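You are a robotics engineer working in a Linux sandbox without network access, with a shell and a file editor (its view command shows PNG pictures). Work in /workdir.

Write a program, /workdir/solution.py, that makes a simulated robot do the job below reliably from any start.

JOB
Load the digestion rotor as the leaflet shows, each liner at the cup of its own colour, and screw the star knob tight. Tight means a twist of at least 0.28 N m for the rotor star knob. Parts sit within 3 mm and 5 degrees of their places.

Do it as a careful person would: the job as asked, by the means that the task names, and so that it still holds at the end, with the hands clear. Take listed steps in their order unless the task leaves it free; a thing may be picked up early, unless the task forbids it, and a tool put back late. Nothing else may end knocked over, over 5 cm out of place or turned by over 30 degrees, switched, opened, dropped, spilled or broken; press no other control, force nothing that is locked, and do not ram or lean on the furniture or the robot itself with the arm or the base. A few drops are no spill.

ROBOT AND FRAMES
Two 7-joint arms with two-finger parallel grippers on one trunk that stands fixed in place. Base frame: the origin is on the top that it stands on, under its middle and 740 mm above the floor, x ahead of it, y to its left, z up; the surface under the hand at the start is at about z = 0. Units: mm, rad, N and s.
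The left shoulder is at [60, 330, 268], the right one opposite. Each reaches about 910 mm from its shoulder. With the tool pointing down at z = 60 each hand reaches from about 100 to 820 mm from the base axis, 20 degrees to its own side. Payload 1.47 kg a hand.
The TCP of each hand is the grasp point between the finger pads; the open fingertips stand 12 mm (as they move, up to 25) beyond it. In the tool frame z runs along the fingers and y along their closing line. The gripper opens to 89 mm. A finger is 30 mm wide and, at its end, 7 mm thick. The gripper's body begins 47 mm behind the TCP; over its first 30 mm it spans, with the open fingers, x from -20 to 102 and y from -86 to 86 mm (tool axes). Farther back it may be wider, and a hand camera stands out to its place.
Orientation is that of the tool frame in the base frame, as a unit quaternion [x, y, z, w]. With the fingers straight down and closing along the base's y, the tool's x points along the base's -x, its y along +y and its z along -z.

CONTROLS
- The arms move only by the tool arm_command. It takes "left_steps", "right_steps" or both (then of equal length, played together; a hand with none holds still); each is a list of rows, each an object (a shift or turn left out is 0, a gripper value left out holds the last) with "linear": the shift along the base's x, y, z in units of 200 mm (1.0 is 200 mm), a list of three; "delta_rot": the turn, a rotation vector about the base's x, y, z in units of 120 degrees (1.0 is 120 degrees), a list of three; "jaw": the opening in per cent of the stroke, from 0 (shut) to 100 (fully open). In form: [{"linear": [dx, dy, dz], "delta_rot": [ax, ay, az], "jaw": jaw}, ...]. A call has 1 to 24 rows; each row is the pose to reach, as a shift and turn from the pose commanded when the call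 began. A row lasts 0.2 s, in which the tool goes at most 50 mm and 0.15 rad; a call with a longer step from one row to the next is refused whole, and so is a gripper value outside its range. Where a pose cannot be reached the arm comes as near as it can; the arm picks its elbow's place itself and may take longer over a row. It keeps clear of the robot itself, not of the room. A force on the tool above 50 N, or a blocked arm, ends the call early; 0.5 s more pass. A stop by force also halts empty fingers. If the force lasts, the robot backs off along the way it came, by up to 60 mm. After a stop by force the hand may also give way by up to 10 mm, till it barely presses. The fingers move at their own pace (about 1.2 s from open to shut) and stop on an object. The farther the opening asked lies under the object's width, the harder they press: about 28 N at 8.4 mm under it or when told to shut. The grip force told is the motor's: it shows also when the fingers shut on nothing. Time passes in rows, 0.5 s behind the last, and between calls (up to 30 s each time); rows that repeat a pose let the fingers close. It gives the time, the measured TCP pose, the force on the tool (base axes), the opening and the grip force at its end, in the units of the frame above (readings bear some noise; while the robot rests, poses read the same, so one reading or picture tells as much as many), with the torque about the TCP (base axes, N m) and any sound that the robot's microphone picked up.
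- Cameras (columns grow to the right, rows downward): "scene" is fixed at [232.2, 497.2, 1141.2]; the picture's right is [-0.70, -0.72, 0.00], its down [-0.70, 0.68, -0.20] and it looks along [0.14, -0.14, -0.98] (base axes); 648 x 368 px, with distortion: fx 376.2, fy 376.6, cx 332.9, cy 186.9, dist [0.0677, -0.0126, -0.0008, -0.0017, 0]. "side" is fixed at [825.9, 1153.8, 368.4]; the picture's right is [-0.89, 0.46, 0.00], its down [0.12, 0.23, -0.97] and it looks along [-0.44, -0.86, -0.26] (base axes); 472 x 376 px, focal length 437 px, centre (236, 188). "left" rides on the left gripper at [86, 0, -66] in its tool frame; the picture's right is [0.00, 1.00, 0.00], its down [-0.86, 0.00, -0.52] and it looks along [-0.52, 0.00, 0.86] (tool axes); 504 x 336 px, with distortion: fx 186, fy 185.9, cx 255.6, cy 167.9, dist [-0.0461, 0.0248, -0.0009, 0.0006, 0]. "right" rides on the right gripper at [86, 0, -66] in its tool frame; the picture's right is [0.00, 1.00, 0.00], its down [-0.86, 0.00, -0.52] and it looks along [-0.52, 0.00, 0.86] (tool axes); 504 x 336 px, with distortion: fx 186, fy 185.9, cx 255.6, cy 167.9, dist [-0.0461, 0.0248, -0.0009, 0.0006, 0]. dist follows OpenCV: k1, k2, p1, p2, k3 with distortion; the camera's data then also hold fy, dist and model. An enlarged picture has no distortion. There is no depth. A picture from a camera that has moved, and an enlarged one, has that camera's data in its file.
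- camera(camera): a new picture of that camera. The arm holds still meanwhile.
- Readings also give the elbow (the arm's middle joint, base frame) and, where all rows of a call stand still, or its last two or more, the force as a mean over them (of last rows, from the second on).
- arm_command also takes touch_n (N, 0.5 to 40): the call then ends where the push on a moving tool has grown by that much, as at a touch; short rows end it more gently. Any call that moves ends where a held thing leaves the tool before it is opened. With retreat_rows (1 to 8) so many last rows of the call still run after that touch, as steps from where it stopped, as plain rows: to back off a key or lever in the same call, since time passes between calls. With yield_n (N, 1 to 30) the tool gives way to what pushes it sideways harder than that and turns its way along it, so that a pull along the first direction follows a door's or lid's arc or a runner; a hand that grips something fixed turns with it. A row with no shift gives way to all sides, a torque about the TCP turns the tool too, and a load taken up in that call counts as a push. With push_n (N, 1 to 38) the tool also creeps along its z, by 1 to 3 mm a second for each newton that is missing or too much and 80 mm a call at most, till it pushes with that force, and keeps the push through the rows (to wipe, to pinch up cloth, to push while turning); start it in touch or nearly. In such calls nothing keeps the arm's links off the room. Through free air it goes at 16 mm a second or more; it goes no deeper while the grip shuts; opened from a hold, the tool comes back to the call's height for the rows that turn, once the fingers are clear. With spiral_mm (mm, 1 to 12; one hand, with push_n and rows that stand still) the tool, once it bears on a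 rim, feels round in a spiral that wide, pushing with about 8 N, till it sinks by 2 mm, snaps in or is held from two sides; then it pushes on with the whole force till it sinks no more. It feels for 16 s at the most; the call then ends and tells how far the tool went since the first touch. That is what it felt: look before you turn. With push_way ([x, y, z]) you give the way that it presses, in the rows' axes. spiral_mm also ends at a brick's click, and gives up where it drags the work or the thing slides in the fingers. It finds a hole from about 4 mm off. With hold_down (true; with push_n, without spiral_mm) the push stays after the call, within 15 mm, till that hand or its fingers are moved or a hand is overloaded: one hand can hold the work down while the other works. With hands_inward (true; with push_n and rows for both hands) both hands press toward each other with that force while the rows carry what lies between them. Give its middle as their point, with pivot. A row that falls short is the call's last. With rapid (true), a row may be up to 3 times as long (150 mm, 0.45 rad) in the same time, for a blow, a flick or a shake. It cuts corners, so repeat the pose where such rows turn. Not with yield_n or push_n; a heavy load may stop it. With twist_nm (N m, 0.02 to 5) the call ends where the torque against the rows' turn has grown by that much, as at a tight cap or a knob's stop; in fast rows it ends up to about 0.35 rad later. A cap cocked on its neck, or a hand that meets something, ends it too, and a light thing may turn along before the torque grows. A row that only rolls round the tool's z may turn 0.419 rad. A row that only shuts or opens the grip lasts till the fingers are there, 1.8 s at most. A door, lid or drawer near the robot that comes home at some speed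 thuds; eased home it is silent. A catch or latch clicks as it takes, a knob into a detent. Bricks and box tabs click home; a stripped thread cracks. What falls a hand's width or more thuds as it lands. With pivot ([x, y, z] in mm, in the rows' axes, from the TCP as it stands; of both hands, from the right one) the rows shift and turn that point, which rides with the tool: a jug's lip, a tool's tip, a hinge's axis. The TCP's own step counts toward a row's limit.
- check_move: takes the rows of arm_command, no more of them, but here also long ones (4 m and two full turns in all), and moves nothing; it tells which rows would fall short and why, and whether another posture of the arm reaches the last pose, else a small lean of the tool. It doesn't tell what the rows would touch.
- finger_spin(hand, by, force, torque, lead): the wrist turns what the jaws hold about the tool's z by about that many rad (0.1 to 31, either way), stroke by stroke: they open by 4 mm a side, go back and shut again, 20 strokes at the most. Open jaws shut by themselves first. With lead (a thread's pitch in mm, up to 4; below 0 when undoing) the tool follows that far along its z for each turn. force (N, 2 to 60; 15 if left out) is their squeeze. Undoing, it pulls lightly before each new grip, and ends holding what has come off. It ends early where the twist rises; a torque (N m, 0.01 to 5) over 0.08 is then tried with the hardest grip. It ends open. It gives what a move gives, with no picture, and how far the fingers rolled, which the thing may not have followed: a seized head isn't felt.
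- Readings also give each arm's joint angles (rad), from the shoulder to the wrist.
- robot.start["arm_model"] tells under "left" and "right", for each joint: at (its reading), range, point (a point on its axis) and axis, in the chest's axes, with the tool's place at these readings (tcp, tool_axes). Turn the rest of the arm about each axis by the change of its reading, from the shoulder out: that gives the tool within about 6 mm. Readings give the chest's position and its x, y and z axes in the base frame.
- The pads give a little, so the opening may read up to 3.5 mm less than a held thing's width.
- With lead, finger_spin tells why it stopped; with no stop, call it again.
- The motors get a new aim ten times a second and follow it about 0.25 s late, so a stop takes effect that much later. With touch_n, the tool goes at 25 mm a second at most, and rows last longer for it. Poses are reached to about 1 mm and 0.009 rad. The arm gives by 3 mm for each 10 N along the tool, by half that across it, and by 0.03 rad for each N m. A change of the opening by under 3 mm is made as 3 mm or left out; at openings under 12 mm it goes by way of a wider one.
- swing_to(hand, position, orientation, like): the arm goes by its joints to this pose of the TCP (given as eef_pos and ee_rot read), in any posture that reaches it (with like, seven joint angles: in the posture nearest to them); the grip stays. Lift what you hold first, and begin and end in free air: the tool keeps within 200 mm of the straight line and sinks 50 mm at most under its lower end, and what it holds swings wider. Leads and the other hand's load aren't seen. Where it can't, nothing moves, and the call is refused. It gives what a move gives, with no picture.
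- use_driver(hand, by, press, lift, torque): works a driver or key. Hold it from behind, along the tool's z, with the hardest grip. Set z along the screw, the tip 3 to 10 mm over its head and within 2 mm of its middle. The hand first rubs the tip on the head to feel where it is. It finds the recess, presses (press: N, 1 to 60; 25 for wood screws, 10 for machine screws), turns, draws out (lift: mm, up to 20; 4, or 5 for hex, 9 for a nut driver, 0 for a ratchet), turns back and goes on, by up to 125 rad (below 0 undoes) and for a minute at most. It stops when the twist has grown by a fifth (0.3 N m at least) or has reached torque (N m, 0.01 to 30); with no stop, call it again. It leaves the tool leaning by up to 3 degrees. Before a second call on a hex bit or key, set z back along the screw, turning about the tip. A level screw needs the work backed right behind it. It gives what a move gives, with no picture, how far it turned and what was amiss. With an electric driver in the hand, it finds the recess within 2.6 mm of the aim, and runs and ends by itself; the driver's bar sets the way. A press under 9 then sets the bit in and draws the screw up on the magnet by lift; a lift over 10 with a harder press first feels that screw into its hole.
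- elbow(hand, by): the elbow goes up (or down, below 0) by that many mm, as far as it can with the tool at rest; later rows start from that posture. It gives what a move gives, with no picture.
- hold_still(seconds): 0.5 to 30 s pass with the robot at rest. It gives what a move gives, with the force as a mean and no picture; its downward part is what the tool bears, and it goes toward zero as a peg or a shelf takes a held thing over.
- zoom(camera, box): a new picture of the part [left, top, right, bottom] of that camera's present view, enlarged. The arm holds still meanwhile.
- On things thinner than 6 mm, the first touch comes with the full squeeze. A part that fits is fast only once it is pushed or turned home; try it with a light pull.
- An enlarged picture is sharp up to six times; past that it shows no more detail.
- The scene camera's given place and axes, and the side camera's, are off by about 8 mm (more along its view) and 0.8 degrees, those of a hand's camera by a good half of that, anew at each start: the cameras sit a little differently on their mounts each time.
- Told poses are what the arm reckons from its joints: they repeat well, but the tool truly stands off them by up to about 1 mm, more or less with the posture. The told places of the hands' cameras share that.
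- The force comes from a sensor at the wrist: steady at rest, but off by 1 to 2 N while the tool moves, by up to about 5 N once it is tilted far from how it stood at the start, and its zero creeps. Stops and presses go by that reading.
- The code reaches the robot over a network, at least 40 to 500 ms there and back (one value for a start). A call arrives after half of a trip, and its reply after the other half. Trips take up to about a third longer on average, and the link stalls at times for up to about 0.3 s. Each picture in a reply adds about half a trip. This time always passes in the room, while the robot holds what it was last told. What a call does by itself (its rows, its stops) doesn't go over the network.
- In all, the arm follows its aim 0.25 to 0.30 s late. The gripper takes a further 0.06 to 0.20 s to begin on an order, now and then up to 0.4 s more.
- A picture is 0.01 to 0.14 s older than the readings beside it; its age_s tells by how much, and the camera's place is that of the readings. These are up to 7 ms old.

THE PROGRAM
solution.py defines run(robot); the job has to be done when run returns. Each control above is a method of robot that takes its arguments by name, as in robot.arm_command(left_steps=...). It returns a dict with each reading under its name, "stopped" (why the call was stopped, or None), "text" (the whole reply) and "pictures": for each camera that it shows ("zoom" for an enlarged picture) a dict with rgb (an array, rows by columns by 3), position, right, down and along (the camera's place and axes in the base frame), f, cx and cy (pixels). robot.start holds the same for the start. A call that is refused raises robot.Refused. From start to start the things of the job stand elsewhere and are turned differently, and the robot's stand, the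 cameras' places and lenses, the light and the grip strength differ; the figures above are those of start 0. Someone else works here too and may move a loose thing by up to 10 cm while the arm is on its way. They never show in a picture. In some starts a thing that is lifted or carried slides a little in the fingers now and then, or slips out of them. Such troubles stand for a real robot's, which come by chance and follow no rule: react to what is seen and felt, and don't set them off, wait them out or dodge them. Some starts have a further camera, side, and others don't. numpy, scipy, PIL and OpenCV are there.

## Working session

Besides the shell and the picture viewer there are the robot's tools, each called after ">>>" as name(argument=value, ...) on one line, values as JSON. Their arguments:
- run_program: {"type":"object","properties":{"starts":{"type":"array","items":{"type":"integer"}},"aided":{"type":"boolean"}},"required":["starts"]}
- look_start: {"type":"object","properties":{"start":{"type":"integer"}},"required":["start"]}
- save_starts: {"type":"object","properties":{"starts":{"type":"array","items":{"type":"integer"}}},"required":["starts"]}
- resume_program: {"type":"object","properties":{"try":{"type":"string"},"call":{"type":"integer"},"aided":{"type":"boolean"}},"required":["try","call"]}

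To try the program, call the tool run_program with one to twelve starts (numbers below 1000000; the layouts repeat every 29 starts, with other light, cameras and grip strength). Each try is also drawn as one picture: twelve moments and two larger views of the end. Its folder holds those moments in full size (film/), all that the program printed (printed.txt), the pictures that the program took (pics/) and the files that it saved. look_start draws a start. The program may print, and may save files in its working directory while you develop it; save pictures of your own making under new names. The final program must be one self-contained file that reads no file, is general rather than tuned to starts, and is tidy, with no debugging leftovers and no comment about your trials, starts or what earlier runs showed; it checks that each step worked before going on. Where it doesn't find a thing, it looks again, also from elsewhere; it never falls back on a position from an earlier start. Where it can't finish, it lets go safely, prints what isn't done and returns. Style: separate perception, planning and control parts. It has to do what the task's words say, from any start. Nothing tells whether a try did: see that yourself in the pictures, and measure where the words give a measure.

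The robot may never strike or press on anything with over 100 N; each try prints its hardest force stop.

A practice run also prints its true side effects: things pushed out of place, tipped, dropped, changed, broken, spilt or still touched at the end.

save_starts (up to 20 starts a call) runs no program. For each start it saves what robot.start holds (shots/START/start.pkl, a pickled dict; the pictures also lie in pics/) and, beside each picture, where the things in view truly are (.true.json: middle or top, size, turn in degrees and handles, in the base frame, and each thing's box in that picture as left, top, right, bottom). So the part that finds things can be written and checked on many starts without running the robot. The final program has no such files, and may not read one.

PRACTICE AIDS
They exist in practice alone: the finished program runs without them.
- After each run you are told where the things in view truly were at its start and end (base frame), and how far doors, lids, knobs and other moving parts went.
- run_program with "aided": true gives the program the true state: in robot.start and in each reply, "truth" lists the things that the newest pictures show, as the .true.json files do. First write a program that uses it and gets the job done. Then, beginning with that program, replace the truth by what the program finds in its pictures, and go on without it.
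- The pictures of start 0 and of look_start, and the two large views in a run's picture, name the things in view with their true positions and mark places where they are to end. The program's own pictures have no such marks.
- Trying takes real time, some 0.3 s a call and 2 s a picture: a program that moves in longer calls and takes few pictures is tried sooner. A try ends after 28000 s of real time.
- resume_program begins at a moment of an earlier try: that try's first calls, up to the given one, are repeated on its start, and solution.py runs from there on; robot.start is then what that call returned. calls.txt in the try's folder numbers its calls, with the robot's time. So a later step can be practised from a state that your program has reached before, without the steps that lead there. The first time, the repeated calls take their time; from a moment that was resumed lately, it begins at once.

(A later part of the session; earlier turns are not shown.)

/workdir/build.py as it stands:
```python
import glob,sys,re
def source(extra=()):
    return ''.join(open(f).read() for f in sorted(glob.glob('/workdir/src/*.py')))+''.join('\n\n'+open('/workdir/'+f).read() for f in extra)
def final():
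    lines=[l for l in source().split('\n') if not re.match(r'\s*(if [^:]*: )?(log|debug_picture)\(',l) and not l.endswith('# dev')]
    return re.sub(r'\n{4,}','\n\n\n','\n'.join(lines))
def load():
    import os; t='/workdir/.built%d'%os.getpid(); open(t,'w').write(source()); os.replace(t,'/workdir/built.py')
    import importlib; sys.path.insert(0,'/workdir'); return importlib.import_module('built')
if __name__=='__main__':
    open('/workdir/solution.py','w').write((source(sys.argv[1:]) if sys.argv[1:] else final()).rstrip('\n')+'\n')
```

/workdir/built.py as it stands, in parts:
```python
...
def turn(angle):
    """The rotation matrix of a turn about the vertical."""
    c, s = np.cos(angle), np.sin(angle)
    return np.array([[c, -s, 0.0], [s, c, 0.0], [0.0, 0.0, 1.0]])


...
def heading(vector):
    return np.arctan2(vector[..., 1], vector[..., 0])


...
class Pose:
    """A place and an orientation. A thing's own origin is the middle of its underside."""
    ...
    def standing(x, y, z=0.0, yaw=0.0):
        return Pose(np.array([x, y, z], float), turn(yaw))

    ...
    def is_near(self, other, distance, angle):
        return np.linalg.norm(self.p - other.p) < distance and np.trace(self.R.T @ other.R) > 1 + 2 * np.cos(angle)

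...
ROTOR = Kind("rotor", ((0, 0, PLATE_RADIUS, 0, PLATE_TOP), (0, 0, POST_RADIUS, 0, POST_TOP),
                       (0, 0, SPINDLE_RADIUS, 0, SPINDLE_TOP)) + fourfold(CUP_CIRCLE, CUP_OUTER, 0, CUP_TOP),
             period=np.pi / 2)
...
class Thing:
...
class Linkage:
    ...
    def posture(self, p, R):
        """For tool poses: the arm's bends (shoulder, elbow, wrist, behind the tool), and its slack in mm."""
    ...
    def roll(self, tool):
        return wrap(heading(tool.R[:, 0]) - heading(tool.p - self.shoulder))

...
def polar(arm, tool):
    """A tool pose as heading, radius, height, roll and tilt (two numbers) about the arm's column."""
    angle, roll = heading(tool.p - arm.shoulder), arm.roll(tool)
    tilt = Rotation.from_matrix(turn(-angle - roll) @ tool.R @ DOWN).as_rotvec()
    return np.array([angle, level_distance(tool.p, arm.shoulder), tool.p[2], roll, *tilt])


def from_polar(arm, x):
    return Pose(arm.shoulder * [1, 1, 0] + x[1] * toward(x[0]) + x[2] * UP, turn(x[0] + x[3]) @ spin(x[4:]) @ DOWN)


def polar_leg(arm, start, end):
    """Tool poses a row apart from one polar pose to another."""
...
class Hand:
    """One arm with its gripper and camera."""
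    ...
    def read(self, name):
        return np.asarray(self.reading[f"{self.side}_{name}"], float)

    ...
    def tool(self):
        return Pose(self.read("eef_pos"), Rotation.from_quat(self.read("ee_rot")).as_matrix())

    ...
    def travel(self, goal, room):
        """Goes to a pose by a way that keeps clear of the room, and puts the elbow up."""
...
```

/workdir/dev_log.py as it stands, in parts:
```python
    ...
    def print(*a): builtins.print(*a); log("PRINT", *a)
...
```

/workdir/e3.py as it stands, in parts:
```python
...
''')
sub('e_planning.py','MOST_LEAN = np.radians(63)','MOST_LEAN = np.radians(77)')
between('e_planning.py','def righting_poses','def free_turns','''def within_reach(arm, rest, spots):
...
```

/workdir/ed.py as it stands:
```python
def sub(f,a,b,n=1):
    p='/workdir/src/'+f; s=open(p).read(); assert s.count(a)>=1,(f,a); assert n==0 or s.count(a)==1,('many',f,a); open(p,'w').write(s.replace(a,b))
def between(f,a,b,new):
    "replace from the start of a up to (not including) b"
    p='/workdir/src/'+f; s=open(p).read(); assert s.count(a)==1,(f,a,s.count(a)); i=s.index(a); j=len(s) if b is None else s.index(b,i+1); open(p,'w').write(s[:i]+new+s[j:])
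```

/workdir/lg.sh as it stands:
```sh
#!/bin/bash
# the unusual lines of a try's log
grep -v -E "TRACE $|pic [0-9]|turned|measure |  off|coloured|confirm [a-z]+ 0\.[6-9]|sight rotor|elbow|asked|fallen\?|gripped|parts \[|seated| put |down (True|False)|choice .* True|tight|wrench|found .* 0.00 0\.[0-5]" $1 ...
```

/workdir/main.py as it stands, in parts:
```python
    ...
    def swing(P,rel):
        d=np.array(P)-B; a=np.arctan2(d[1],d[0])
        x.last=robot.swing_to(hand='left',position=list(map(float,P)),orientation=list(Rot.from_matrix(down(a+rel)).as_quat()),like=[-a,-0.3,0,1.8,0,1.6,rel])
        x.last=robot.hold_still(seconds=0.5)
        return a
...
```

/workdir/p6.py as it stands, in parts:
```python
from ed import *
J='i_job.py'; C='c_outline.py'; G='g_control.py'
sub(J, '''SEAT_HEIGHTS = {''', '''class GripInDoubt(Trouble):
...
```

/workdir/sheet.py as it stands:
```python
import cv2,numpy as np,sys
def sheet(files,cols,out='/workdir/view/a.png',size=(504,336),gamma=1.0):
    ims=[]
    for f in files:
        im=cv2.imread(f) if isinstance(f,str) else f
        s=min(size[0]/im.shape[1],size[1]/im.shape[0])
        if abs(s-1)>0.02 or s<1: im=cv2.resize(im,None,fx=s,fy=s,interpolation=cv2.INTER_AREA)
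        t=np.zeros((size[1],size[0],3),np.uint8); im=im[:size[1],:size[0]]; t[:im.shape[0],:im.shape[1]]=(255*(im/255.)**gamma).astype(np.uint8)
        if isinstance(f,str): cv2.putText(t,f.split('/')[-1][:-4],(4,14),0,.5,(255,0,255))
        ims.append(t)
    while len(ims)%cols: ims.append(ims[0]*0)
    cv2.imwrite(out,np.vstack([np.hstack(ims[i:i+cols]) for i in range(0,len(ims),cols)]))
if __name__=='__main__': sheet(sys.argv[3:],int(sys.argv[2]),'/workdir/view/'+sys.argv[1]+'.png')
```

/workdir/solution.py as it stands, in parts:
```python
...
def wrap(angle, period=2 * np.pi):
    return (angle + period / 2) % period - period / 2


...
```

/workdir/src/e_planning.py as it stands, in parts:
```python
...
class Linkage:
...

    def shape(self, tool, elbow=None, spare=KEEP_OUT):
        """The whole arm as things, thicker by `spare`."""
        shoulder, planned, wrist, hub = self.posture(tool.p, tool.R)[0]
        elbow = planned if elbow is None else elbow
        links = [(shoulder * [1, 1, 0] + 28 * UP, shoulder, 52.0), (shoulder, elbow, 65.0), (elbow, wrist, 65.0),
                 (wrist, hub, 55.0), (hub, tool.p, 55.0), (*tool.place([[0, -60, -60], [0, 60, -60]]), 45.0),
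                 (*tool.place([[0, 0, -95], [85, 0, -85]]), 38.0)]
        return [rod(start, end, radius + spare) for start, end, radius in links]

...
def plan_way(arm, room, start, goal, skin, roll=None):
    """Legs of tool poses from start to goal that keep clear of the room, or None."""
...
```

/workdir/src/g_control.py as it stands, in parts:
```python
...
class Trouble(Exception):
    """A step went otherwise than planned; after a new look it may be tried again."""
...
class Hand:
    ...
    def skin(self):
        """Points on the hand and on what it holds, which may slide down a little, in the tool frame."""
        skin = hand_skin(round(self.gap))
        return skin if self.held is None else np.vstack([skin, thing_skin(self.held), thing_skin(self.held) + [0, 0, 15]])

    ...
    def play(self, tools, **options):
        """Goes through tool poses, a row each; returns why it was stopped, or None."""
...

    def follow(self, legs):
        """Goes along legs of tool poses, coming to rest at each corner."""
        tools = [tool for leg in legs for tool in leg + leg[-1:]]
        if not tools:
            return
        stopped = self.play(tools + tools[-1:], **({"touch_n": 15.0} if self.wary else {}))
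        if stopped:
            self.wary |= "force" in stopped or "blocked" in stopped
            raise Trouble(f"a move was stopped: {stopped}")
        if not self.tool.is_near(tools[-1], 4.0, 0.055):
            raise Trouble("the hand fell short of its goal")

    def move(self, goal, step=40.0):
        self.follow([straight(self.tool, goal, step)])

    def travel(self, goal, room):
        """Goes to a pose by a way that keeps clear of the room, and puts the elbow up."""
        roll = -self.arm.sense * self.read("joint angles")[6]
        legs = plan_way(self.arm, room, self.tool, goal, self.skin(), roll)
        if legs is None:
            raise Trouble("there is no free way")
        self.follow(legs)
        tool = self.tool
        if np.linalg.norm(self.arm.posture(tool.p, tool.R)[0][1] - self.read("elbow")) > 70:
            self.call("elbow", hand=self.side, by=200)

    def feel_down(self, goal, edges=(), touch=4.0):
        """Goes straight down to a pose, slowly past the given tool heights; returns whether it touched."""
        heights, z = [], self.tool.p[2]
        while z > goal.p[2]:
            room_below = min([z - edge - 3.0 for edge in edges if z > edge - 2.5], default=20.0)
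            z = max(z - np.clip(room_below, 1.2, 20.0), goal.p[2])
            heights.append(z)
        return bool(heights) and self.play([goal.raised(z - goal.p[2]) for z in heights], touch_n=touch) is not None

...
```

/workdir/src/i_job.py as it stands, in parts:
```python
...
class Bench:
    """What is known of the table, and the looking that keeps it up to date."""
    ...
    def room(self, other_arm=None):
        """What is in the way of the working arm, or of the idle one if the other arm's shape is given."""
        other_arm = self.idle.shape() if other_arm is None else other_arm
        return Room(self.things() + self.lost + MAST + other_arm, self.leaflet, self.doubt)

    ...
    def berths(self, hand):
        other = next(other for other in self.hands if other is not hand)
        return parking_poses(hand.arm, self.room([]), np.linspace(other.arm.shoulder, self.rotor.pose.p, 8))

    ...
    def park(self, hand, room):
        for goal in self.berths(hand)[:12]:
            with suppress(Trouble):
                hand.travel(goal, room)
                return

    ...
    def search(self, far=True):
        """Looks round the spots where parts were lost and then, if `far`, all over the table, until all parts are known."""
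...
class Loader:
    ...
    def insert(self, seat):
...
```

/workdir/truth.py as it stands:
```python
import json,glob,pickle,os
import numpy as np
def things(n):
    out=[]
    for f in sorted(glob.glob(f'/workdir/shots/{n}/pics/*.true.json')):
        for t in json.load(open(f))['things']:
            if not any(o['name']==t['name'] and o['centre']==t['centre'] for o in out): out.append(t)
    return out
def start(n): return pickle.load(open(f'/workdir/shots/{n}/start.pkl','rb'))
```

View /workdir/runs/033_start125/film.png

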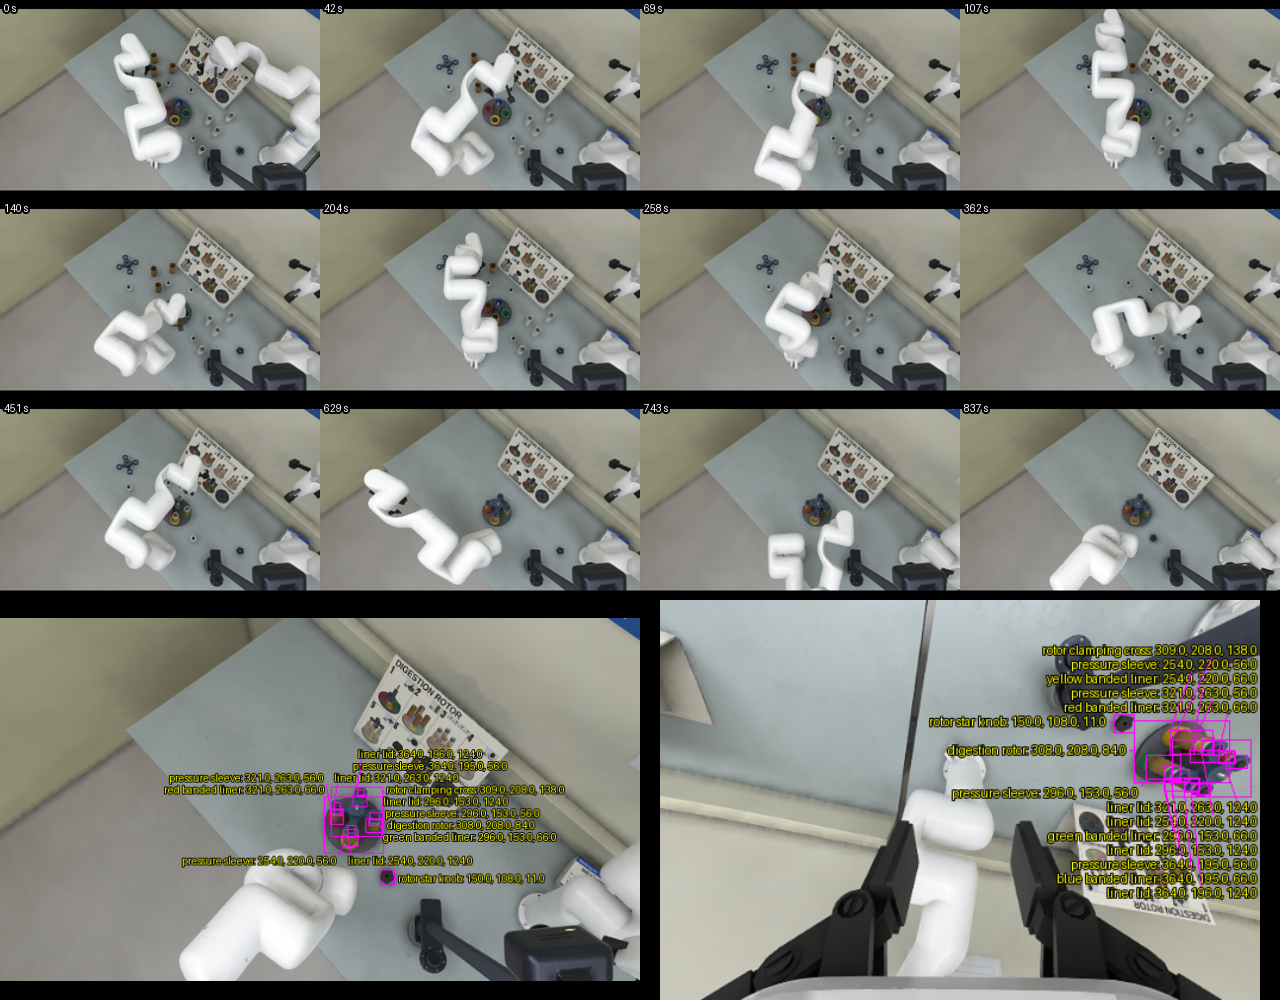

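```bash
cd /workdir && cat t_cup.py | head -40; cat dev_x.py | head -40; cat devlib.py | head -40
```

```text
from devlib import *
import built as S,sys
S.log=lambda *a:None
class R:
    class Refused(Exception): pass
def bench_for(n):
    r=R(); r.start=start(n)
    b=Bench(r); T=true_things(n)
    b.rotor=[t for t in T if t.kind is ROTOR][0]; b.loose=[t for t in T if t.kind is not ROTOR]; b.leaflet=true_leaflet(n); b.doubt=6
    b.colours=list(HUES); b.table=[t.pose.p for t in b.loose]
    b.hands.sort(key=lambda hand: level_distance(hand.arm.shoulder, b.rotor.pose.p))
    b.hand,b.idle=b.hands
    g=b.berths(b.idle)[0]
    rd=dict(r.start); s=b.idle.side
    rd[s+'_eef_pos']=g.p; rd[s+'_ee_rot']=Rotation.from_matrix(g.R).as_quat(); rd[s+'_elbow']=b.idle.arm.posture(g.p,g.R)[0][1]
    b.idle.reading=rd
    return b
if __name__=='__main__':
  for n in map(int,sys.argv[1:]):
    b=bench_for(n); L=Loader(b)
    seat=L.seats()[0]
    print(n,'cup dist',[level_distance(b.rotor.pose.place(s.pose.p),b.hand.arm.shoulder).round() for s in L.seats()[:4]])
    for kind in (SLEEVE,LINER,LID):
      seat=replace(seat,kind=kind)
      for hand in b.hands:
        room=b.room_for(hand); out=[]
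        for lean in LEANS:
          for depth in GRIPS[kind].depths:
            part=Thing(kind,Pose.standing(0,0)); tool=grip_pose(kind,0,np.radians(lean),depth)
            o=L.put_options(hand,seat,held_by(tool,part),GRIPS[kind].width,room)
            if o:
                t=o[0][1]; m,sl=hand.arm.margins(room.cleared(b.rotor.pose.place(seat.pose.p),SLEEVE,LINER),[t.raised(h) for h in np.linspace(0,170 if kind is SLEEVE else 100,6)],hand_skin(GRIPS[kind].width+9))
                out.append(f'{lean}/{depth:.0f}: n{len(o)} w{o[0][0]:.0f} m{m.min():.0f} s{sl.min():.0f}')
        print('  ',kind.name,hand.side,' | '.join(out))
import pickle
def revive(robot, n):
    """a Bench for a resumed try"""
    s = pickle.load(open('/workdir/shots/%d/start.pkl' % n, 'rb'))
    class R:
        Refused = robot.Refused
        start = s
        def __getattr__(self, k): return getattr(robot, k)
    b = Bench(R())
    for h in b.hands: h.reading = robot.start
    return b
import build; build.load()
from built import *
import json,pickle,glob,os
from truth import things,start
from sheet import sheet
np.set_printoptions(precision=2,suppress=True,linewidth=170)
def kind_of(name):
    for k in (LID,SLEEVE,CROSS,KNOB,LINER):
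        if name.endswith(k.name): return k
    return ROTOR if name=='digestion rotor' else None
def true_things(n):
    out=[]
    for t in things(n):
        k=kind_of(t['name'])
        if k: out.append(Thing(k,Pose.standing(*t['centre'][:2],yaw=np.radians(t['yaw']+(45 if k in (ROTOR,CROSS) else 0))),t['name'].split()[0] if k is LINER else None))
    return out
def true_leaflet(n):
    l=[x for x in things(n) if x['name']=='leaflet']
    if not l: return Pose.standing(505,255,yaw=-np.pi/2)
    a=np.radians(l[0]['yaw']); return Pose(np.array(l[0]['centre'][:2]+[0])-96.5*turn(a)[:,1],turn(a))
def draw(pic,ts,others=(),im=None):
    im=np.ascontiguousarray(pic.rgb[...,::-1]).copy() if im is None else im
    for t in ts:
        P,_=outline(pic,t,others)
        for u in pic.project(t.pose.place(P)): cv2.circle(im,(int(u[0]*8),int(u[1]*8)),5,(255,0,255),-1,cv2.LINE_AA,3)
        u=pic.project(t.pose.p); cv2.putText(im,f'{t.kind.name} {t.score:.2f} {t.colour or ""}',(int(np.clip(u[0],0,400)),int(np.clip(u[1],24,330))),0,.4,(0,255,255))
    return im
def pic_files(d):
    calls=[int(l.split()[0]) for l in open(d+'/calls.txt') if l.split()[-1] in ('zoom','camera') and l[0].isdigit()]
    files=sorted((f[:-5] for f in os.listdir(d+'/pics') if f.endswith('.json') and not f.startswith('000') and 'true' not in f),key=lambda f:int(f.split('_')[0]))
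    return dict(zip(calls,files))
def mount_of(d,side):
    import re
    r=np.zeros(6)
    for l in open(d+'/log.txt'):
        m=re.search(r'calibration %s \[(.*?)\] \[(.*?)\]'%side,l)
        if m: r=np.concatenate([np.array(m.group(1).split(),float)*1e-3,np.array(m.group(2).split(),float)])
    return r
def pic_of(d,call,side='left'):
    name=pic_files(d)[call]
```

```bash
cd /workdir && cat > dev_exp.py <<'EOF'
import pickle
np.set_printoptions(precision=2, suppress=True, linewidth=200)
def log(*a): pass
def debug_picture(*a): pass
def revive(robot, n):
    s = pickle.load(open('/workdir/shots/%d/start.pkl' % n, 'rb'))
    class R:
        Refused = robot.Refused
        start = s
        def __getattr__(self, k):
            def call(**a):
                r = getattr(robot, k)(**a)
                if k != "check_move":
                    side = a.get("hand") or ("left" if "left_steps" in a else "right")
                    print("   ", k, side, np.array(r[side + "_joint angles"]), np.array(r[side + "_eef_pos"]).round(), np.array(r[side + "_elbow"]).round(), r.get("stopped"))
                return r
            return call
    b = Bench(R())
    for h in b.hands: h.reading = robot.start
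    return b
def run(robot):
    b = revive(robot, 9)
    b.rotor = Thing(ROTOR, Pose.standing(308, 208)); a = np.radians(-135)
    b.leaflet = Pose(np.array([557., 0, 0]) - 96.5 * turn(a)[:, 1], turn(a)); b.doubt = 6
    left, right = b.hands
    print(left.read("joint angles"), polar(left.arm, left.tool), polar(left.arm, b.berths(left)[0]))
    b.park(left, b.room())
    goal = from_polar(left.arm, np.array([-1.18, 240.78, 149.4, 0.2, 0, 0, 0]))
    print("back")
    left.travel(goal, b.room())
EOF
python3 build.py dev_exp.py
```

```text
(no output)
```

>>> resume_program(try="runs/033_start125", call=356)

```text
start 125: the program ran to its end; ended at 651 s after 7 calls; force stops 0; side effects: none; picture: runs/034_start125/film.png
truly, at the start (base frame, mm): digestion rotor middle [308.0, 208.0, 84.0], turned -147.0 degrees; pressure sleeve middle [565.0, 362.0, 42.0], turned -98.0 degrees; red banded liner middle [275.0, -99.0, 52.0], turned 28.0 degrees; liner lid middle [460.0, 517.0, 14.0], turned -128.0 degrees; pressure sleeve middle [453.0, 329.0, 42.0], turned 44.0 degrees; yellow banded liner middle [251.0, 24.0, 52.0], turned -151.0 degrees; liner lid middle [458.0, 121.0, 14.0], turned -163.0 degrees; pressure sleeve middle [661.0, 366.0, 42.0], turned 56.0 degrees; green banded liner middle [183.0, -18.0, 52.0], turned 132.0 degrees; liner lid middle [500.0, 267.0, 14.0], turned -18.0 degrees; pressure sleeve middle [591.0, 244.0, 42.0], turned -125.0 degrees; blue banded liner middle [75.0, 69.0, 52.0], turned 107.0 degrees; liner lid middle [148.0, 107.0, 14.0], turned 155.0 degrees; rotor clamping cross middle [628.0, 541.0, 15.0], turned 156.0 degrees; rotor star knob middle [89.0, -160.0, 11.0], turned -6.0 degrees; leaflet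 middle [557.0, 0.0, 133.0], turned -135.0 degrees
truly, at the end (base frame, mm): digestion rotor middle [308.0, 208.0, 84.0], turned -147.0 degrees; pressure sleeve middle [296.0, 153.0, 56.0], turned 160.0 degrees; red banded liner middle [321.0, 263.0, 66.0], turned 56.0 degrees; liner lid middle [321.0, 263.0, 124.0], turned -141.0 degrees; pressure sleeve middle [321.0, 263.0, 56.0], turned 111.0 degrees; yellow banded liner middle [254.0, 220.0, 66.0], turned 117.0 degrees; liner lid middle [254.0, 220.0, 124.0], turned 64.0 degrees; pressure sleeve middle [254.0, 220.0, 56.0], turned -107.0 degrees; green banded liner middle [296.0, 153.0, 66.0], turned 137.0 degrees; liner lid middle [296.0, 153.0, 124.0], turned -51.0 degrees; pressure sleeve middle [364.0, 195.0, 56.0], turned -128.0 degrees; blue banded liner middle [364.0, 195.0, 66.0], turned 175.0 degrees; liner lid middle [364.0, 196.0, 124.0], turned -157.0 degrees; rotor clamping cross middle [309.0, 208.0, 138.0], turned 123.0 degrees; rotor star knob middle [89.0, -160.0, 11.0], turned -6.0 degrees; leaflet middle [557.0, 0.0, 133.0], turned -135.0 degrees
[ 0.41 -0.7   0.04  2.64  0.03  1.2   0.21] [ -0.46 276.83 228.     0.24  -0.    -0.    -0.  ] [  2.62 450.   500.     0.     0.     0.     0.  ]
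    arm_command left [-0.33 -0.47 -0.62  1.98 -0.26  1.56  0.38] [205. 668. 372.] [-40. 328. 548.] None
    arm_command left [-0.55 -0.39 -1.57  1.09 -0.44  2.01  0.3 ] [-330.  556.  500.] [-64. 316. 538.] None
    elbow left [-0.33 -0.16 -2.13  1.12 -0.14  1.94  0.1 ] [-329.  555.  500.] [-24. 348. 553.] None
back
    arm_command left [ 0.57  0.63 -2.27  1.44  0.54  2.07 -0.46] [261. 628. 500.] [204. 285. 525.] None
    arm_command left [ 1.74  1.11 -2.67  1.57  0.74  2.5  -1.04] [272. 165. 500.] [ 43.  87. 439.] None
    arm_command left [ 2.86  1.88 -2.14  2.77  1.14  2.06 -0.89] [152. 108. 150.] [-205.  209.  206.] None
    elbow left [ 3.04  1.62 -2.13  2.79  1.06  1.79 -0.77] [152. 107. 150.] [-228.  256.  282.] None
```

```bash
cd /workdir && python3 - <<'EOF'
import glob,re,numpy as np
rows=[]
for f in sorted(glob.glob('runs/0[23]*/log.txt')):
    qs=[]
    for l in open(f):
        m=re.search(r'^\s*(\d+)\s+(off|down) .*\[([^\]]*)\]\s*$',l)
        if m:
            q=np.array(m.group(3).split(),float)
            if len(q)==7: qs.append((int(m.group(1)),q))
    if qs:
        c,q=max(qs,key=lambda x:abs(x[1][2]))
        if abs(q[2])>0.45: print(f.split('/')[1],c,q,'first>1.2:',[c for c,q in qs if abs(q[2])>1.2][:1], 'n>0.45:',sum(abs(q[2])>.45 for c,q in qs), 'takeovers',open(f).read().count('calibration')-1)
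        rows.append(abs(q[2]))
print(len(rows),np.percentile(rows,[25,50,75,90]))
EOF
```

```text
021_start11 543 [ 0.21 -0.18  0.5   2.48 -0.04  0.96 -0.68] first>1.2: [] n>0.45: 1 takeovers 0
021_start18 742 [ 0.34  0.5   0.72  2.19 -0.3   1.3   0.26] first>1.2: [] n>0.45: 5 takeovers 1
022_start19 393 [ 0.51  0.5   0.76  1.51 -0.34  1.29 -0.36] first>1.2: [] n>0.45: 2 takeovers 1
024_start16 110 [ 0.01 -0.26  0.58  2.52  0.08  0.99 -0.47] first>1.2: [] n>0.45: 2 takeovers 0
025_start21 119 [ 1.1   0.3  -0.48  1.95  0.11  1.51 -0.12] first>1.2: [] n>0.45: 3 takeovers 0
026_start25 309 [ 2.85  0.52 -2.55  2.55  0.33  1.06  0.54] first>1.2: [285] n>0.45: 7 takeovers 1
026_start33 70 [ 1.21  0.01 -0.59  2.6   0.93  0.7  -2.25] first>1.2: [] n>0.45: 2 takeovers 0
026_start39 158 [ 0.43 -0.37 -0.52  2.6  -0.14  1.22  0.22] first>1.2: [] n>0.45: 1 takeovers 0
030_start49 414 [ 1.06  0.33 -0.73  2.41 -0.63  0.47  1.98] first>1.2: [] n>0.45: 8 takeovers 1
031_start41 348 [ 0.57  0.22 -0.65  2.45  1.35  1.07 -2.51] first>1.2: [] n>0.45: 3 takeovers 0
031_start42 580 [-1.64 -0.72  2.65  1.77  0.22  1.54 -0.22] first>1.2: [580] n>0.45: 4 takeovers 1
031_start43 158 [ 0.77  0.06 -0.5   2.22 -0.01  1.22 -0.14] first>1.2: [] n>0.45: 1 takeovers 0
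032_start116 77 [-0.26 -0.28  0.48  2.56  0.39  0.85  1.38] first>1.2: [] n>0.45: 1 takeovers 0
032_start121 112 [ 2.59  0.88 -2.72  2.93  0.48  1.21  0.59] first>1.2: [88] n>0.45: 3 takeovers 0
033_start125 389 [ 1.04  0.38  0.46  2.21 -0.72  0.81 -0.74] first>1.2: [] n>0.45: 1 takeovers 1
51 [0.27 0.35 0.48 0.72]
```

```bash
cd /workdir && cat > t_swing.py <<'EOF'
from devlib import *
from scipy.optimize import least_squares
s=start(9); m=s['arm_model']['left']
def fk(q):
    R=np.eye(3); t=np.zeros(3); pts=[]
    for a,p,w,qq in zip(m['at'],m['point'],m['axis'],q):
        p=np.array(p); w=np.array(w)/np.linalg.norm(w); pts.append(R@p+t)
        Ri=Rotation.from_rotvec(w*(qq-a)).as_matrix(); t=R@(p-Ri@p)+t; R=R@Ri
    return Pose(R@np.array(m['tcp'])+t+[0,0,268],R@np.array(m['tool_axes']).T),np.array(pts)+[0,0,268]
class R_: start=s
h=Hand(R_,'left'); arm=h.arm
def ik(tool,q0,q3=0.0):
    def f(x):
        q=np.insert(x,2,q3); t=fk(q)[0]
        return np.r_[t.p-tool.p,200*Rotation.from_matrix(t.R@tool.R.T).as_rotvec()]
    r=least_squares(f,np.delete(q0,2)); return np.insert(r.x,2,q3),r.cost
def like(tool):
    return np.array([-heading(tool.p-arm.shoulder),0,0,2,0,1.3,arm.roll(tool)])
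if __name__=='__main__':
  for q in ([0.34,0.5,0.72,2.19,-0.3,1.3,0.26],[0.01,-0.26,0.58,2.52,0.08,0.99,-0.47],[1.21,0.01,-0.59,2.6,0.93,0.7,-2.25],[-0.33,-0.47,-0.62,1.98,-0.26,1.56,0.38],[-0.55,-0.39,-1.57,1.09,-0.44,2.01,0.3],[-0.33,-0.16,-2.13,1.12,-0.14,1.94,0.1],[2.85,0.52,-2.55,2.55,0.33,1.06,0.54],[3.04,1.62,-2.13,2.79,1.06,1.79,-0.77]):
    q=np.array(q); t,pts=fk(q); g,c=ik(t,like(t))
    d=np.array([fk(q+(g-q)*u)[0].p-t.p for u in np.linspace(0,1,21)])
    print(q,g,'cost %.2f'%c,'elbow off %.0f'%np.linalg.norm(pts[3]-arm.posture(t.p,t.R)[0][1]),'dev xy %.0f z %.0f..%.0f'%(np.hypot(d[:,0],d[:,1]).max(),d[:,2].min(),d[:,2].max()))
  a,b=np.array([-0.46,277,228,0.24,0,0,0]),np.array([2.62,450,500,0,0,0,0])
  for a,b in ((a,b),(a,np.array([1.4,620,150,-2,0,0,0]))):
   leg=[from_polar(arm,a)]+polar_leg(arm,a,b)
   for k in (4,6,8):
    worst=0
    for i in range(0,len(leg)-1,k):
        j=min(i+k,len(leg)-1); qa,qb=ik(leg[i],like(leg[i]))[0],ik(leg[j],like(leg[j]))[0]
        worst=max(worst,max(np.linalg.norm(fk(qa+(qb-qa)*(n-i)/(j-i))[0].p-leg[n].p) for n in range(i,j)))
    print(len(leg),k,worst)
EOF
python3 t_swing.py
```

```text
[ 0.34  0.5   0.72  2.19 -0.3   1.3   0.26] [ 1.04  0.38  0.    2.2  -0.02  1.25  0.01] cost 0.00 elbow off 88 dev xy 9 z -8..0
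[ 0.01 -0.26  0.58  2.52  0.08  0.99 -0.47] [ 0.6  -0.22  0.    2.52 -0.08  0.99 -0.33] cost 0.00 elbow off 42 dev xy 1 z 0..4
[ 1.21  0.01 -0.59  2.6   0.93  0.7  -2.25] [ 0.62  0.01  0.    2.6   0.92  0.7  -2.25] cost 0.00 elbow off 2 dev xy 0 z -0..0
[-0.33 -0.47 -0.62  1.98 -0.26  1.56  0.38] [-1.16 -0.36  0.    1.99  0.    1.52  0.11] cost 0.00 elbow off 92 dev xy 6 z 0..11
[-0.55 -0.39 -1.57  1.09 -0.44  2.01  0.3 ] [-2.61  0.09  0.    1.11 -0.    1.93  0.  ] cost 0.00 elbow off 77 dev xy 58 z -0..82
[-0.33 -0.16 -2.13  1.12 -0.14  1.94  0.1 ] [-2.62  0.1   0.    1.12  0.    1.93 -0.  ] cost 0.00 elbow off 27 dev xy 30 z 0..49
[ 2.85  0.52 -2.55  2.55  0.33  1.06  0.54] [ 0.35 -0.43  0.    2.56  0.01  1.01  0.81] cost 0.00 elbow off 89 dev xy 67 z -134..0
[ 3.04  1.62 -2.13  2.79  1.06  1.79 -0.77] [ 1.18 -0.78  0.    2.91 -0.01  1.    0.21] cost 0.00 elbow off 396 dev xy 213 z -108..0
37 4 1.3127487508768605
37 6 2.594254776050405
37 8 2.6300180799060504
32 4 1.1207460453310787
32 6 2.493070062924021
32 8 4.374025996818595
```

```bash
cd /workdir && cat > /tmp/e.py <<'EOF'
import sys; sys.path.insert(0,'/workdir')
from ed import *
f='e_planning.py'
sub(f,'''    def shape(self, tool, elbow=None, spare=KEEP_OUT):''','''    def rough_joints(self, tool):
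        """Joint angles that lead to this posture."""
        return [self.sense * heading(tool.p - self.shoulder), 0.0, 0.0, 2.0, 0.0, 1.3, -self.sense * self.roll(tool)]

    def shape(self, tool, elbow=None, spare=KEEP_OUT):''')
f='g_control.py'
between(f,'    def travel(self, goal, room):','    def feel_down(','''    def swing(self, legs):
        """Goes along legs of tool poses by the joints, a few rows at a time."""
        for leg in legs:
            for indices in np.array_split(np.arange(len(leg)), -(-len(leg) // 7)):
                tool = leg[indices[-1]]
                stopped = self.call("swing_to", hand=self.side, position=tool.p.tolist(),
                                    orientation=Rotation.from_matrix(tool.R).as_quat().tolist(),
                                    like=[float(angle) for angle in self.arm.rough_joints(tool)])
                self.check_arrival(tool, stopped)

    def travel(self, goal, room):
        """Goes to a pose by a way that keeps clear of the room, and puts the elbow up.

        Rows give half of a turn about the column to the upper arm's joint. Wound far, that joint flips the shoulder
        over, so wide turns go by the joints.
        """
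        joints = self.read("joint angles")
        legs = plan_way(self.arm, room, self.tool, goal, self.skin(), -self.arm.sense * joints[6])
        if legs is None:
            raise Trouble("there is no free way")
        if abs(joints[2] + (self.arm.rough_joints(goal)[0] - self.arm.rough_joints(self.tool)[0]) / 2) > 0.95:
            self.swing(legs)
        else:
            self.follow(legs)
        tool = self.tool
        if np.linalg.norm(self.arm.posture(tool.p, tool.R)[0][1] - self.read("elbow")) > 70:
            self.call("elbow", hand=self.side, by=200)

''')
between(f,'    def follow(self, legs):','    def move(self','''    def check_arrival(self, goal, stopped):
        if stopped:
            self.wary |= "force" in stopped or "blocked" in stopped
            raise Trouble(f"a move was stopped: {stopped}")
        if not self.tool.is_near(goal, 4.0, 0.055):
            raise Trouble("the hand fell short of its goal")

    def follow(self, legs):
        """Goes along legs of tool poses, coming to rest at each corner."""
        tools = [tool for leg in legs for tool in leg + leg[-1:]]
        if tools:
            self.check_arrival(tools[-1], self.play(tools + tools[-1:], **({"touch_n": 15.0} if self.wary else {})))

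''')
EOF
python3 /tmp/e.py && python3 - <<'EOF'
s=open('/workdir/dev_exp.py').read()
s=s.replace('r.get("stopped"))','r.get("stopped"), r["time"])')
s+='''    print(left.reading["text"][:900])
    print("right")
    b.park(left, b.room())
    b.hand, b.idle = right, left
    right.travel(from_polar(right.arm, np.array([1.4, 174.71, 153.0, -0.25, 0, 0.35, 0])), b.room())
    b.park(right, b.room())
'''
open('/workdir/dev_exp.py','w').write(s)
EOF
python3 build.py dev_exp.py
```

```text
(no output)
```

>>> resume_program(try="runs/033_start125", call=356)

```text
start 125: the program ran to its end; ended at 686 s after 30 calls; force stops 0; side effects: none; picture: runs/035_start125/film.png
truly, at the start (base frame, mm): digestion rotor middle [308.0, 208.0, 84.0], turned -147.0 degrees; pressure sleeve middle [565.0, 362.0, 42.0], turned -98.0 degrees; red banded liner middle [275.0, -99.0, 52.0], turned 28.0 degrees; liner lid middle [460.0, 517.0, 14.0], turned -128.0 degrees; pressure sleeve middle [453.0, 329.0, 42.0], turned 44.0 degrees; yellow banded liner middle [251.0, 24.0, 52.0], turned -151.0 degrees; liner lid middle [458.0, 121.0, 14.0], turned -163.0 degrees; pressure sleeve middle [661.0, 366.0, 42.0], turned 56.0 degrees; green banded liner middle [183.0, -18.0, 52.0], turned 132.0 degrees; liner lid middle [500.0, 267.0, 14.0], turned -18.0 degrees; pressure sleeve middle [591.0, 244.0, 42.0], turned -125.0 degrees; blue banded liner middle [75.0, 69.0, 52.0], turned 107.0 degrees; liner lid middle [148.0, 107.0, 14.0], turned 155.0 degrees; rotor clamping cross middle [628.0, 541.0, 15.0], turned 156.0 degrees; rotor star knob middle [89.0, -160.0, 11.0], turned -6.0 degrees; leaflet middle [557.0, 0.0, 133.0], turned -135.0 degrees
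truly, at the end (base frame, mm): digestion rotor middle [308.0, 208.0, 84.0], turned -147.0 degrees; pressure sleeve middle [296.0, 153.0, 56.0], turned 160.0 degrees; red banded liner middle [321.0, 263.0, 66.0], turned 56.0 degrees; liner lid middle [321.0, 263.0, 124.0], turned -141.0 degrees; pressure sleeve middle [321.0, 263.0, 56.0], turned 111.0 degrees; yellow banded liner middle [254.0, 220.0, 66.0], turned 117.0 degrees; liner lid middle [254.0, 220.0, 124.0], turned 64.0 degrees; pressure sleeve middle [254.0, 220.0, 56.0], turned -107.0 degrees; green banded liner middle [296.0, 153.0, 66.0], turned 137.0 degrees; liner lid middle [296.0, 153.0, 124.0], turned -51.0 degrees; pressure sleeve middle [364.0, 195.0, 56.0], turned -128.0 degrees; blue banded liner middle [364.0, 195.0, 66.0], turned 175.0 degrees; liner lid middle [364.0, 196.0, 124.0], turned -157.0 degrees; rotor clamping cross middle [309.0, 208.0, 138.0], turned 123.0 degrees; rotor star knob middle [89.0, -160.0, 11.0], turned -6.0 degrees
.2 ] [152. 108. 149.] [-115.  422.  490.] None 652.0
    elbow left [ 1.06 -0.77  0.12  2.9   0.1   1.01  0.12] [152. 107. 150.] [-27. 472. 515.] None 653.6
time: 653.6
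left_eef_pos: [152.3, 107.2, 150.0]
left_ee_rot: [0.883, -0.469, -0.001, 0.002]
left_contact_force: [1.2, 0.6, -0.3]
left_moment: [-0.05, 0.16, 0.01]
left_finger_gap: 57.1
left_finger_force: 0.0
left_joint angles: [1.063, -0.77, 0.119, 2.904, 0.101, 1.007, 0.117]
left_elbow: [-26.9, 471.9, 514.8]
left hand out of reach, approached as far as the arm can: row 1
right_eef_pos: [224.4, -234.2, 549.7]
right_ee_rot: [0.966, 0.26, 0.0, -0.002]
right_contact_force: [0.2, 0.0, 0.0]
right_moment: [0.02, 0.02, 0.0]
right_finger_gap: 88.8
right_finger_force: 0.0
right_joint angles: [0.197, -0.62, 0.124, 1.574, 0.093, 2.18, -0.173]
right_elbow: [-66.0, -348.9, 537.0]
chest position: [-0.0, 0.2, 268.0]
chest axes: [[1.0, 0.0003, -0.0001], [-0.0003, 1.0, -0.0001], [0.0001, 0.0001, 1.0]]
right
    swing_to left [ 1.14 -0.81  0.02  2.37  0.02  1.59  0.17] [152. 108. 345.] [-15. 491. 507.] None 655.5
    swing_to left [ 1.1  -0.59  0.03  1.76  0.03  1.98  0.16] [153. 108. 500.] [  5. 436. 541.] None 657.3
    swing_to left [ 0.58 -0.5  -0.    1.7   0.    1.94  0.17] [290. 181. 500.] [-19. 381. 551.] None 659.8
    swing_to left [-0.04 -0.39  0.    1.62  0.01  1.92  0.14] [367. 340. 500.] [ -4. 328. 559.] None 661.6
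    swing_to left [-0.53 -0.31 -0.01  1.55 -0.01  1.9   0.11] [347. 505. 500.] [ 26. 311. 563.] None 664.1
    swing_to left [-1.07 -0.22  0.01  1.48  0.    1.89  0.08] [236. 648. 500.] [ 54. 318. 565.] None 665.9
    swing_to left [-1.54 -0.12 -0.04  1.37 -0.    1.89  0.06] [ 56. 723. 500.] [ 59. 347. 565.] None 668.4
    swing_to left [-1.74 -0.02 -0.35  1.25 -0.01  1.91  0.03] [-153.  694.  500.] [ 35. 371. 562.] None 670.2
    swing_to left [-2.02  0.11 -0.68  1.12  0.08  1.93 -0.05] [-330.  554.  500.] [ -2. 382. 554.] None 672.0
    arm_command right [ 0.59 -0.87  0.69  2.79  0.45  1.49 -0.29] [  90. -158.  153.] [-123. -412.  489.] None 675.6
    elbow right [ 1.   -0.71  0.31  2.81  0.22  1.38 -0.03] [  90. -157.  153.] [ -36. -450.  523.] None 677.1
    arm_command right [ 1.03 -0.47  0.29  1.42  0.12  2.44 -0.1 ] [  44. -153.  550.] [   3. -397.  552.] None 680.9
    arm_command right [ 1.49 -0.74  0.36  1.54  0.32  2.29 -0.65] [-104. -235.  550.] [  28. -489.  518.] None 684.4
    elbow right [ 2.08 -0.63  0.2   1.57  0.15  2.2  -0.29] [-104. -234.  550.] [ 116. -450.  535.] None 686.1
```

```bash
cd /workdir && head -16 runs/035_start125/printed.txt
```

```text
[ 0.41 -0.7   0.04  2.64  0.03  1.2   0.21] [ -0.46 276.92 228.     0.24  -0.    -0.    -0.  ] [  2.62 450.   500.     0.     0.     0.     0.  ]
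    swing_to left [-0.06 -0.6  -0.    2.44  0.01  1.29  0.2 ] [366. 348. 274.] [-61. 323. 540.] None 625.1
    swing_to left [-0.56 -0.49 -0.    2.24 -0.    1.39  0.16] [342. 511. 319.] [-18. 281. 551.] None 627.0
    swing_to left [-1.07 -0.38 -0.01  2.03 -0.    1.5   0.13] [232. 650. 364.] [ 31. 278. 560.] None 629.5
    swing_to left [-1.54 -0.26 -0.04  1.79 -0.01  1.61  0.09] [ 51. 722. 409.] [ 57. 307. 565.] None 631.3
    swing_to left [-2.02 -0.11 -0.08  1.51 -0.01  1.74  0.04] [-155.  691.  454.] [ 48. 345. 565.] None 633.1
    swing_to left [-2.25  0.1  -0.42  1.12  0.04  1.93 -0.03] [-329.  554.  501.] [ -5. 376. 555.] None 634.8
back
    swing_to left [-1.84 -0.05 -0.15  1.29 -0.01  1.9   0.04] [-111.  707.  501.] [ 43. 365. 563.] None 636.3
    swing_to left [-1.54 -0.15  0.06  1.4   0.01  1.89  0.05] [100. 714. 500.] [ 64. 339. 566.] None 638.0
    swing_to left [-0.91 -0.24 -0.02  1.49 -0.01  1.89  0.09] [270. 619. 500.] [ 47. 315. 565.] None 640.6
    swing_to left [-0.41 -0.33  0.    1.57 -0.    1.91  0.12] [360. 460. 501.] [ 18. 312. 562.] None 642.3
    swing_to left [ 0.11 -0.43  0.    1.64  0.    1.92  0.14] [356. 295. 501.] [-13. 338. 557.] None 644.1
    swing_to left [ 0.63 -0.5   0.01  1.7   0.01  1.95  0.16] [275. 167. 500.] [-18. 386. 550.] None 646.6
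    swing_to left [ 1.13 -0.59  0.03  1.75  0.01  1.98  0.18] [151. 108. 501.] [  8. 437. 541.] None 648.3
    swing_to left [ 1.14 -0.83  0.03  2.49  0.02  1.49  0.18] [152. 107. 305.] [-18. 494. 504.] None 650.3
```

```bash
cd /workdir && python3 - <<'EOF'
import pickle,glob,numpy as np
q=np.array([[pickle.load(open(f,'rb'))[s+'_joint angles'] for s in ('left','right')] for f in glob.glob('shots/*/start.pkl')]).reshape(-1,7)
print(len(q),q.min(0),q.max(0))
EOF
grep -h "hand fell short\|can't reach\|no free way\|refused" runs/03[23]*/printed.txt | sort | uniq -c; ./lg.sh runs/033_start130 170 | sed -n 1,40p
```

```text
118 [-1.56  -0.934 -1.56   1.414 -0.679  1.18  -2.827] [1.826 0.672 1.529 2.597 0.436 1.604 2.89 ]
      9 knob: the arm can't reach the pose
      1 knob: the hand fell short of its goal
      1 sleeve at the green cup: the arm can't reach the pose
 11 calibration right [ 5.25 -3.03 -1.48] [ 0.44  0.22 -6.66] 0.17 [0.90 0.90 0.90 0.87]
294     [call 294 arm_command] stopped in row 10 (right hand): the held thing left the tool; the commanded pose is now the measured one 
294 PRINT lid at the blue cup: a move was stopped: stopped in row 10 (right hand): the held thing left the tool; the commanded pose is now the measured one
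294 lost at [ 386.27 -227.    222.75] 7.60
300 found lid [ 403.77 -286.82   30.71] 0.93 0.87 None True True
303 review fallen lid [ 404.44 -286.16   30.46] [ 0.68  0.66 -0.26] 0.52 0.90
306 review fallen lid [ 403.91 -285.39   28.72] [-0.53  0.77 -1.74] 0.19 0.84
310 review fallen lid [ 402.74 -285.18   30.37] [-1.17  0.21  1.65] 0.20 0.88
312 choice right -67.21 False
317 review fallen lid [ 403.38 -286.41   27.8 ] [ 0.64 -1.23 -2.57] 0.16 0.85
317 pick lid None [ 403.41 -286.43   13.8 ] moved [ 0.64 -1.23 -2.57] 0.85 [  0.11 347.2   58.22  -1.42   0.     0.7   -0.  ]
326 set down lid [281.94 -63.48  -0.  ] 0.00 [  0.88 353.36  44.11   0.17  -0.     0.71   0.  ]
332   down [ 0.81  0.64 -0.49] [0.4 0.1 1.4] [ 0.87  0.49  0.06  1.99 -0.1   1.37 -0.05]
423   twisted [-0.71 -1.66  8.04] [-1.2 -0.1  3.4]
426 knob off axis [ -0.01  -0.41 161.47]
427 knob off axis [ -0.08  -0.38 161.39]
511 knob off axis [  0.25   0.47 153.06]
```

```bash
cd /workdir && cat > t_swing2.py <<'EOF'
import t_swing as T
from t_swing import *
for n in range(40):
    s=start(n)
    for side in ('left','right'):
        q=np.array(s[side+'_joint angles'])
        if abs(q[2])>0.6:
            T.m=s['arm_model'][side]
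            class R_: start=s
            arm=Hand(R_,side).arm
            t,pts=fk(q); g,c=ik(t,np.array(arm.rough_joints(t)))
            d=np.array([fk(q+(g-q)*u)[0].p-t.p for u in np.linspace(0,1,21)])
            print(n,side,q,t.p.round(),g,'cost %.2f'%c,'elbow off %.0f'%np.linalg.norm(pts[3]-arm.posture(t.p,t.R)[0][1]),'dev xy %.0f z %.0f..%.0f'%(np.hypot(d[:,0],d[:,1]).max(),d[:,2].min(),d[:,2].max()))
EOF
python3 t_swing2.py
```

```text
3 left [-1.15 -0.49  0.64  2.14  0.29  1.41  2.52] [409. 453. 319.] [-0.34 -0.37  0.    2.15 -0.    1.37  2.8 ] cost 0.00 elbow off 96 dev xy 4 z -0..12
6 right [ 0.57  0.6  -0.79  1.42  0.43  1.29  2.89] [ 665. -330.  217.] [-0.    0.47  0.    1.44  0.    1.23 -3.14] cost 0.00 elbow off 76 dev xy 7 z -20..0
8 left [-1.12 -0.46  0.67  2.3   0.29  1.22  2.54] [409. 456. 255.] [-0.35 -0.35  0.    2.31  0.    1.18  2.8 ] cost 0.00 elbow off 89 dev xy 2 z 0..11
18 left [-1.24 -0.33  0.68  1.92  0.2   1.48  2.53] [430. 497. 356.] [-0.42 -0.24  0.    1.93 -0.    1.45  2.72] cost 0.00 elbow off 63 dev xy 3 z -0..10
21 right [-1.21 -0.35  0.78  2.15  0.25  1.25  2.59] [ 444. -462.  272.] [-0.33 -0.24  0.    2.16 -0.    1.22  2.81] cost 0.00 elbow off 74 dev xy 2 z 0..13Traceback (most recent call last):
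  File "/workdir/t_swing2.py", line 4, in <module>
    s=start(n)
  File "/workdir/truth.py", line 9, in start
    def start(n): return pickle.load(open(f'/workdir/shots/{n}/start.pkl','rb'))
                                     ~~~~^^^^^^^^^^^^^^^^^^^^^^^^^^^^^^^^^^^^^^
FileNotFoundError: [Errno 2] No such file or directory: '/workdir/shots/24/start.pkl'
```

```bash
cd /workdir && sed -i 's/^for n in range(40):/for n in sorted(int(d) for d in os.listdir("shots") if d.isdigit()):/; s/>0.6:/>0.8:/' t_swing2.py && python3 t_swing2.py; ls shots | tr '\n' ' '
```

```text
35 right [-0.66  0.67  0.95  1.41 -0.55  1.33 -2.83] [ 665. -330.  216.] [ 0.    0.47  0.    1.44 -0.    1.23  3.14] cost 0.00 elbow off 97 dev xy 12 z -31..0
1021 right [ 1.83 -0.65 -1.56  1.94 -0.68  1.28 -2.65] [ 549. -330.  216.] [ 0.    0.08  0.    1.99 -0.    1.08  3.14] cost 0.00 elbow off 167 dev xy 22 z 0..132
1039 right [-0.54  0.32  1.53  1.85 -0.33  1.3  -2.06] [390.  30. 276.] [ 0.83  0.04  0.    1.86 -0.    1.25 -2.31] cost 0.00 elbow off 82 dev xy 6 z -45..0
0 1 10 1010 1014 1016 1020 1021 1025 1029 1036 1039 1043 1045 1049 1050 1054 1058 1065 1068 1074 1097 11 1103 12 13 14 15 16 17 18 19 2 20 21 22 23 25 26 27 28 29 3 30 31 32 33 34 35 36 37 38 39 4 5 6 7 8 9 
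```

```bash
cd /workdir && cat > /tmp/e.py <<'EOF'
import sys; sys.path.insert(0,'/workdir')
from ed import *
f='e_planning.py'
between(f,'    def rough_joints(self, tool):','    def shape(self, tool, elbow=None','''    def rough_joints(self, tool, joints):
        """Joint angles that lead to this posture, with the wrist rolled the short way from where `joints` have it."""
        roll = joints[6] + wrap(-self.sense * self.roll(tool) - joints[6])
        return np.array([self.sense * heading(tool.p - self.shoulder), 0.0, 0.0, 2.0, 0.0, 1.3, roll])

''')
f='g_control.py'
between(f,'    def swing(self, legs):','    def feel_down(','''    def swing(self, legs):
        """Goes along legs of tool poses by the joints, a few rows at a time."""
        for leg in legs:
            for indices in np.array_split(np.arange(len(leg)), -(-len(leg) // 7)):
                tool = leg[indices[-1]]
                stopped = self.call("swing_to", hand=self.side, position=tool.p.tolist(),
                                    orientation=Rotation.from_matrix(tool.R).as_quat().tolist(),
                                    like=self.arm.rough_joints(tool, self.read("joint angles")).tolist())
                log("swung", self.side, self.read("joint angles"), self.tool.p - tool.p)
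                self.check_arrival(tool, stopped)

    def travel(self, goal, room):
        """Goes to a pose by a way that keeps clear of the room, and puts the elbow up.

        Rows give half of any turn about the column to the upper arm's own joint. Wound far, that joint flips the
        shoulder over, so wide turns go by the joints.
        """
        start, joints = self.tool, self.read("joint angles")
        legs = plan_way(self.arm, room, start, goal, self.skin(), -self.arm.sense * joints[6])
        if legs is None:
            raise Trouble("there is no free way")
        turned = self.arm.sense * (polar(self.arm, goal)[0] - polar(self.arm, start)[0])
        if abs(joints[2] + turned / 2) > 0.95 and abs(joints[2]) < 2.0:
            self.swing(legs)
        else:
            self.follow(legs)
        tool = self.tool
        if np.linalg.norm(self.arm.posture(tool.p, tool.R)[0][1] - self.read("elbow")) > 70:
            self.call("elbow", hand=self.side, by=200)
        log("arrived", self.side, self.read("joint angles"))

''')
EOF
python3 /tmp/e.py && python3 build.py dev_log.py && python3 -m py_compile solution.py && sed -i 's/|elbow|/|elbow|arrived|swung|/' lg.sh
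```

```text
(no output)
```

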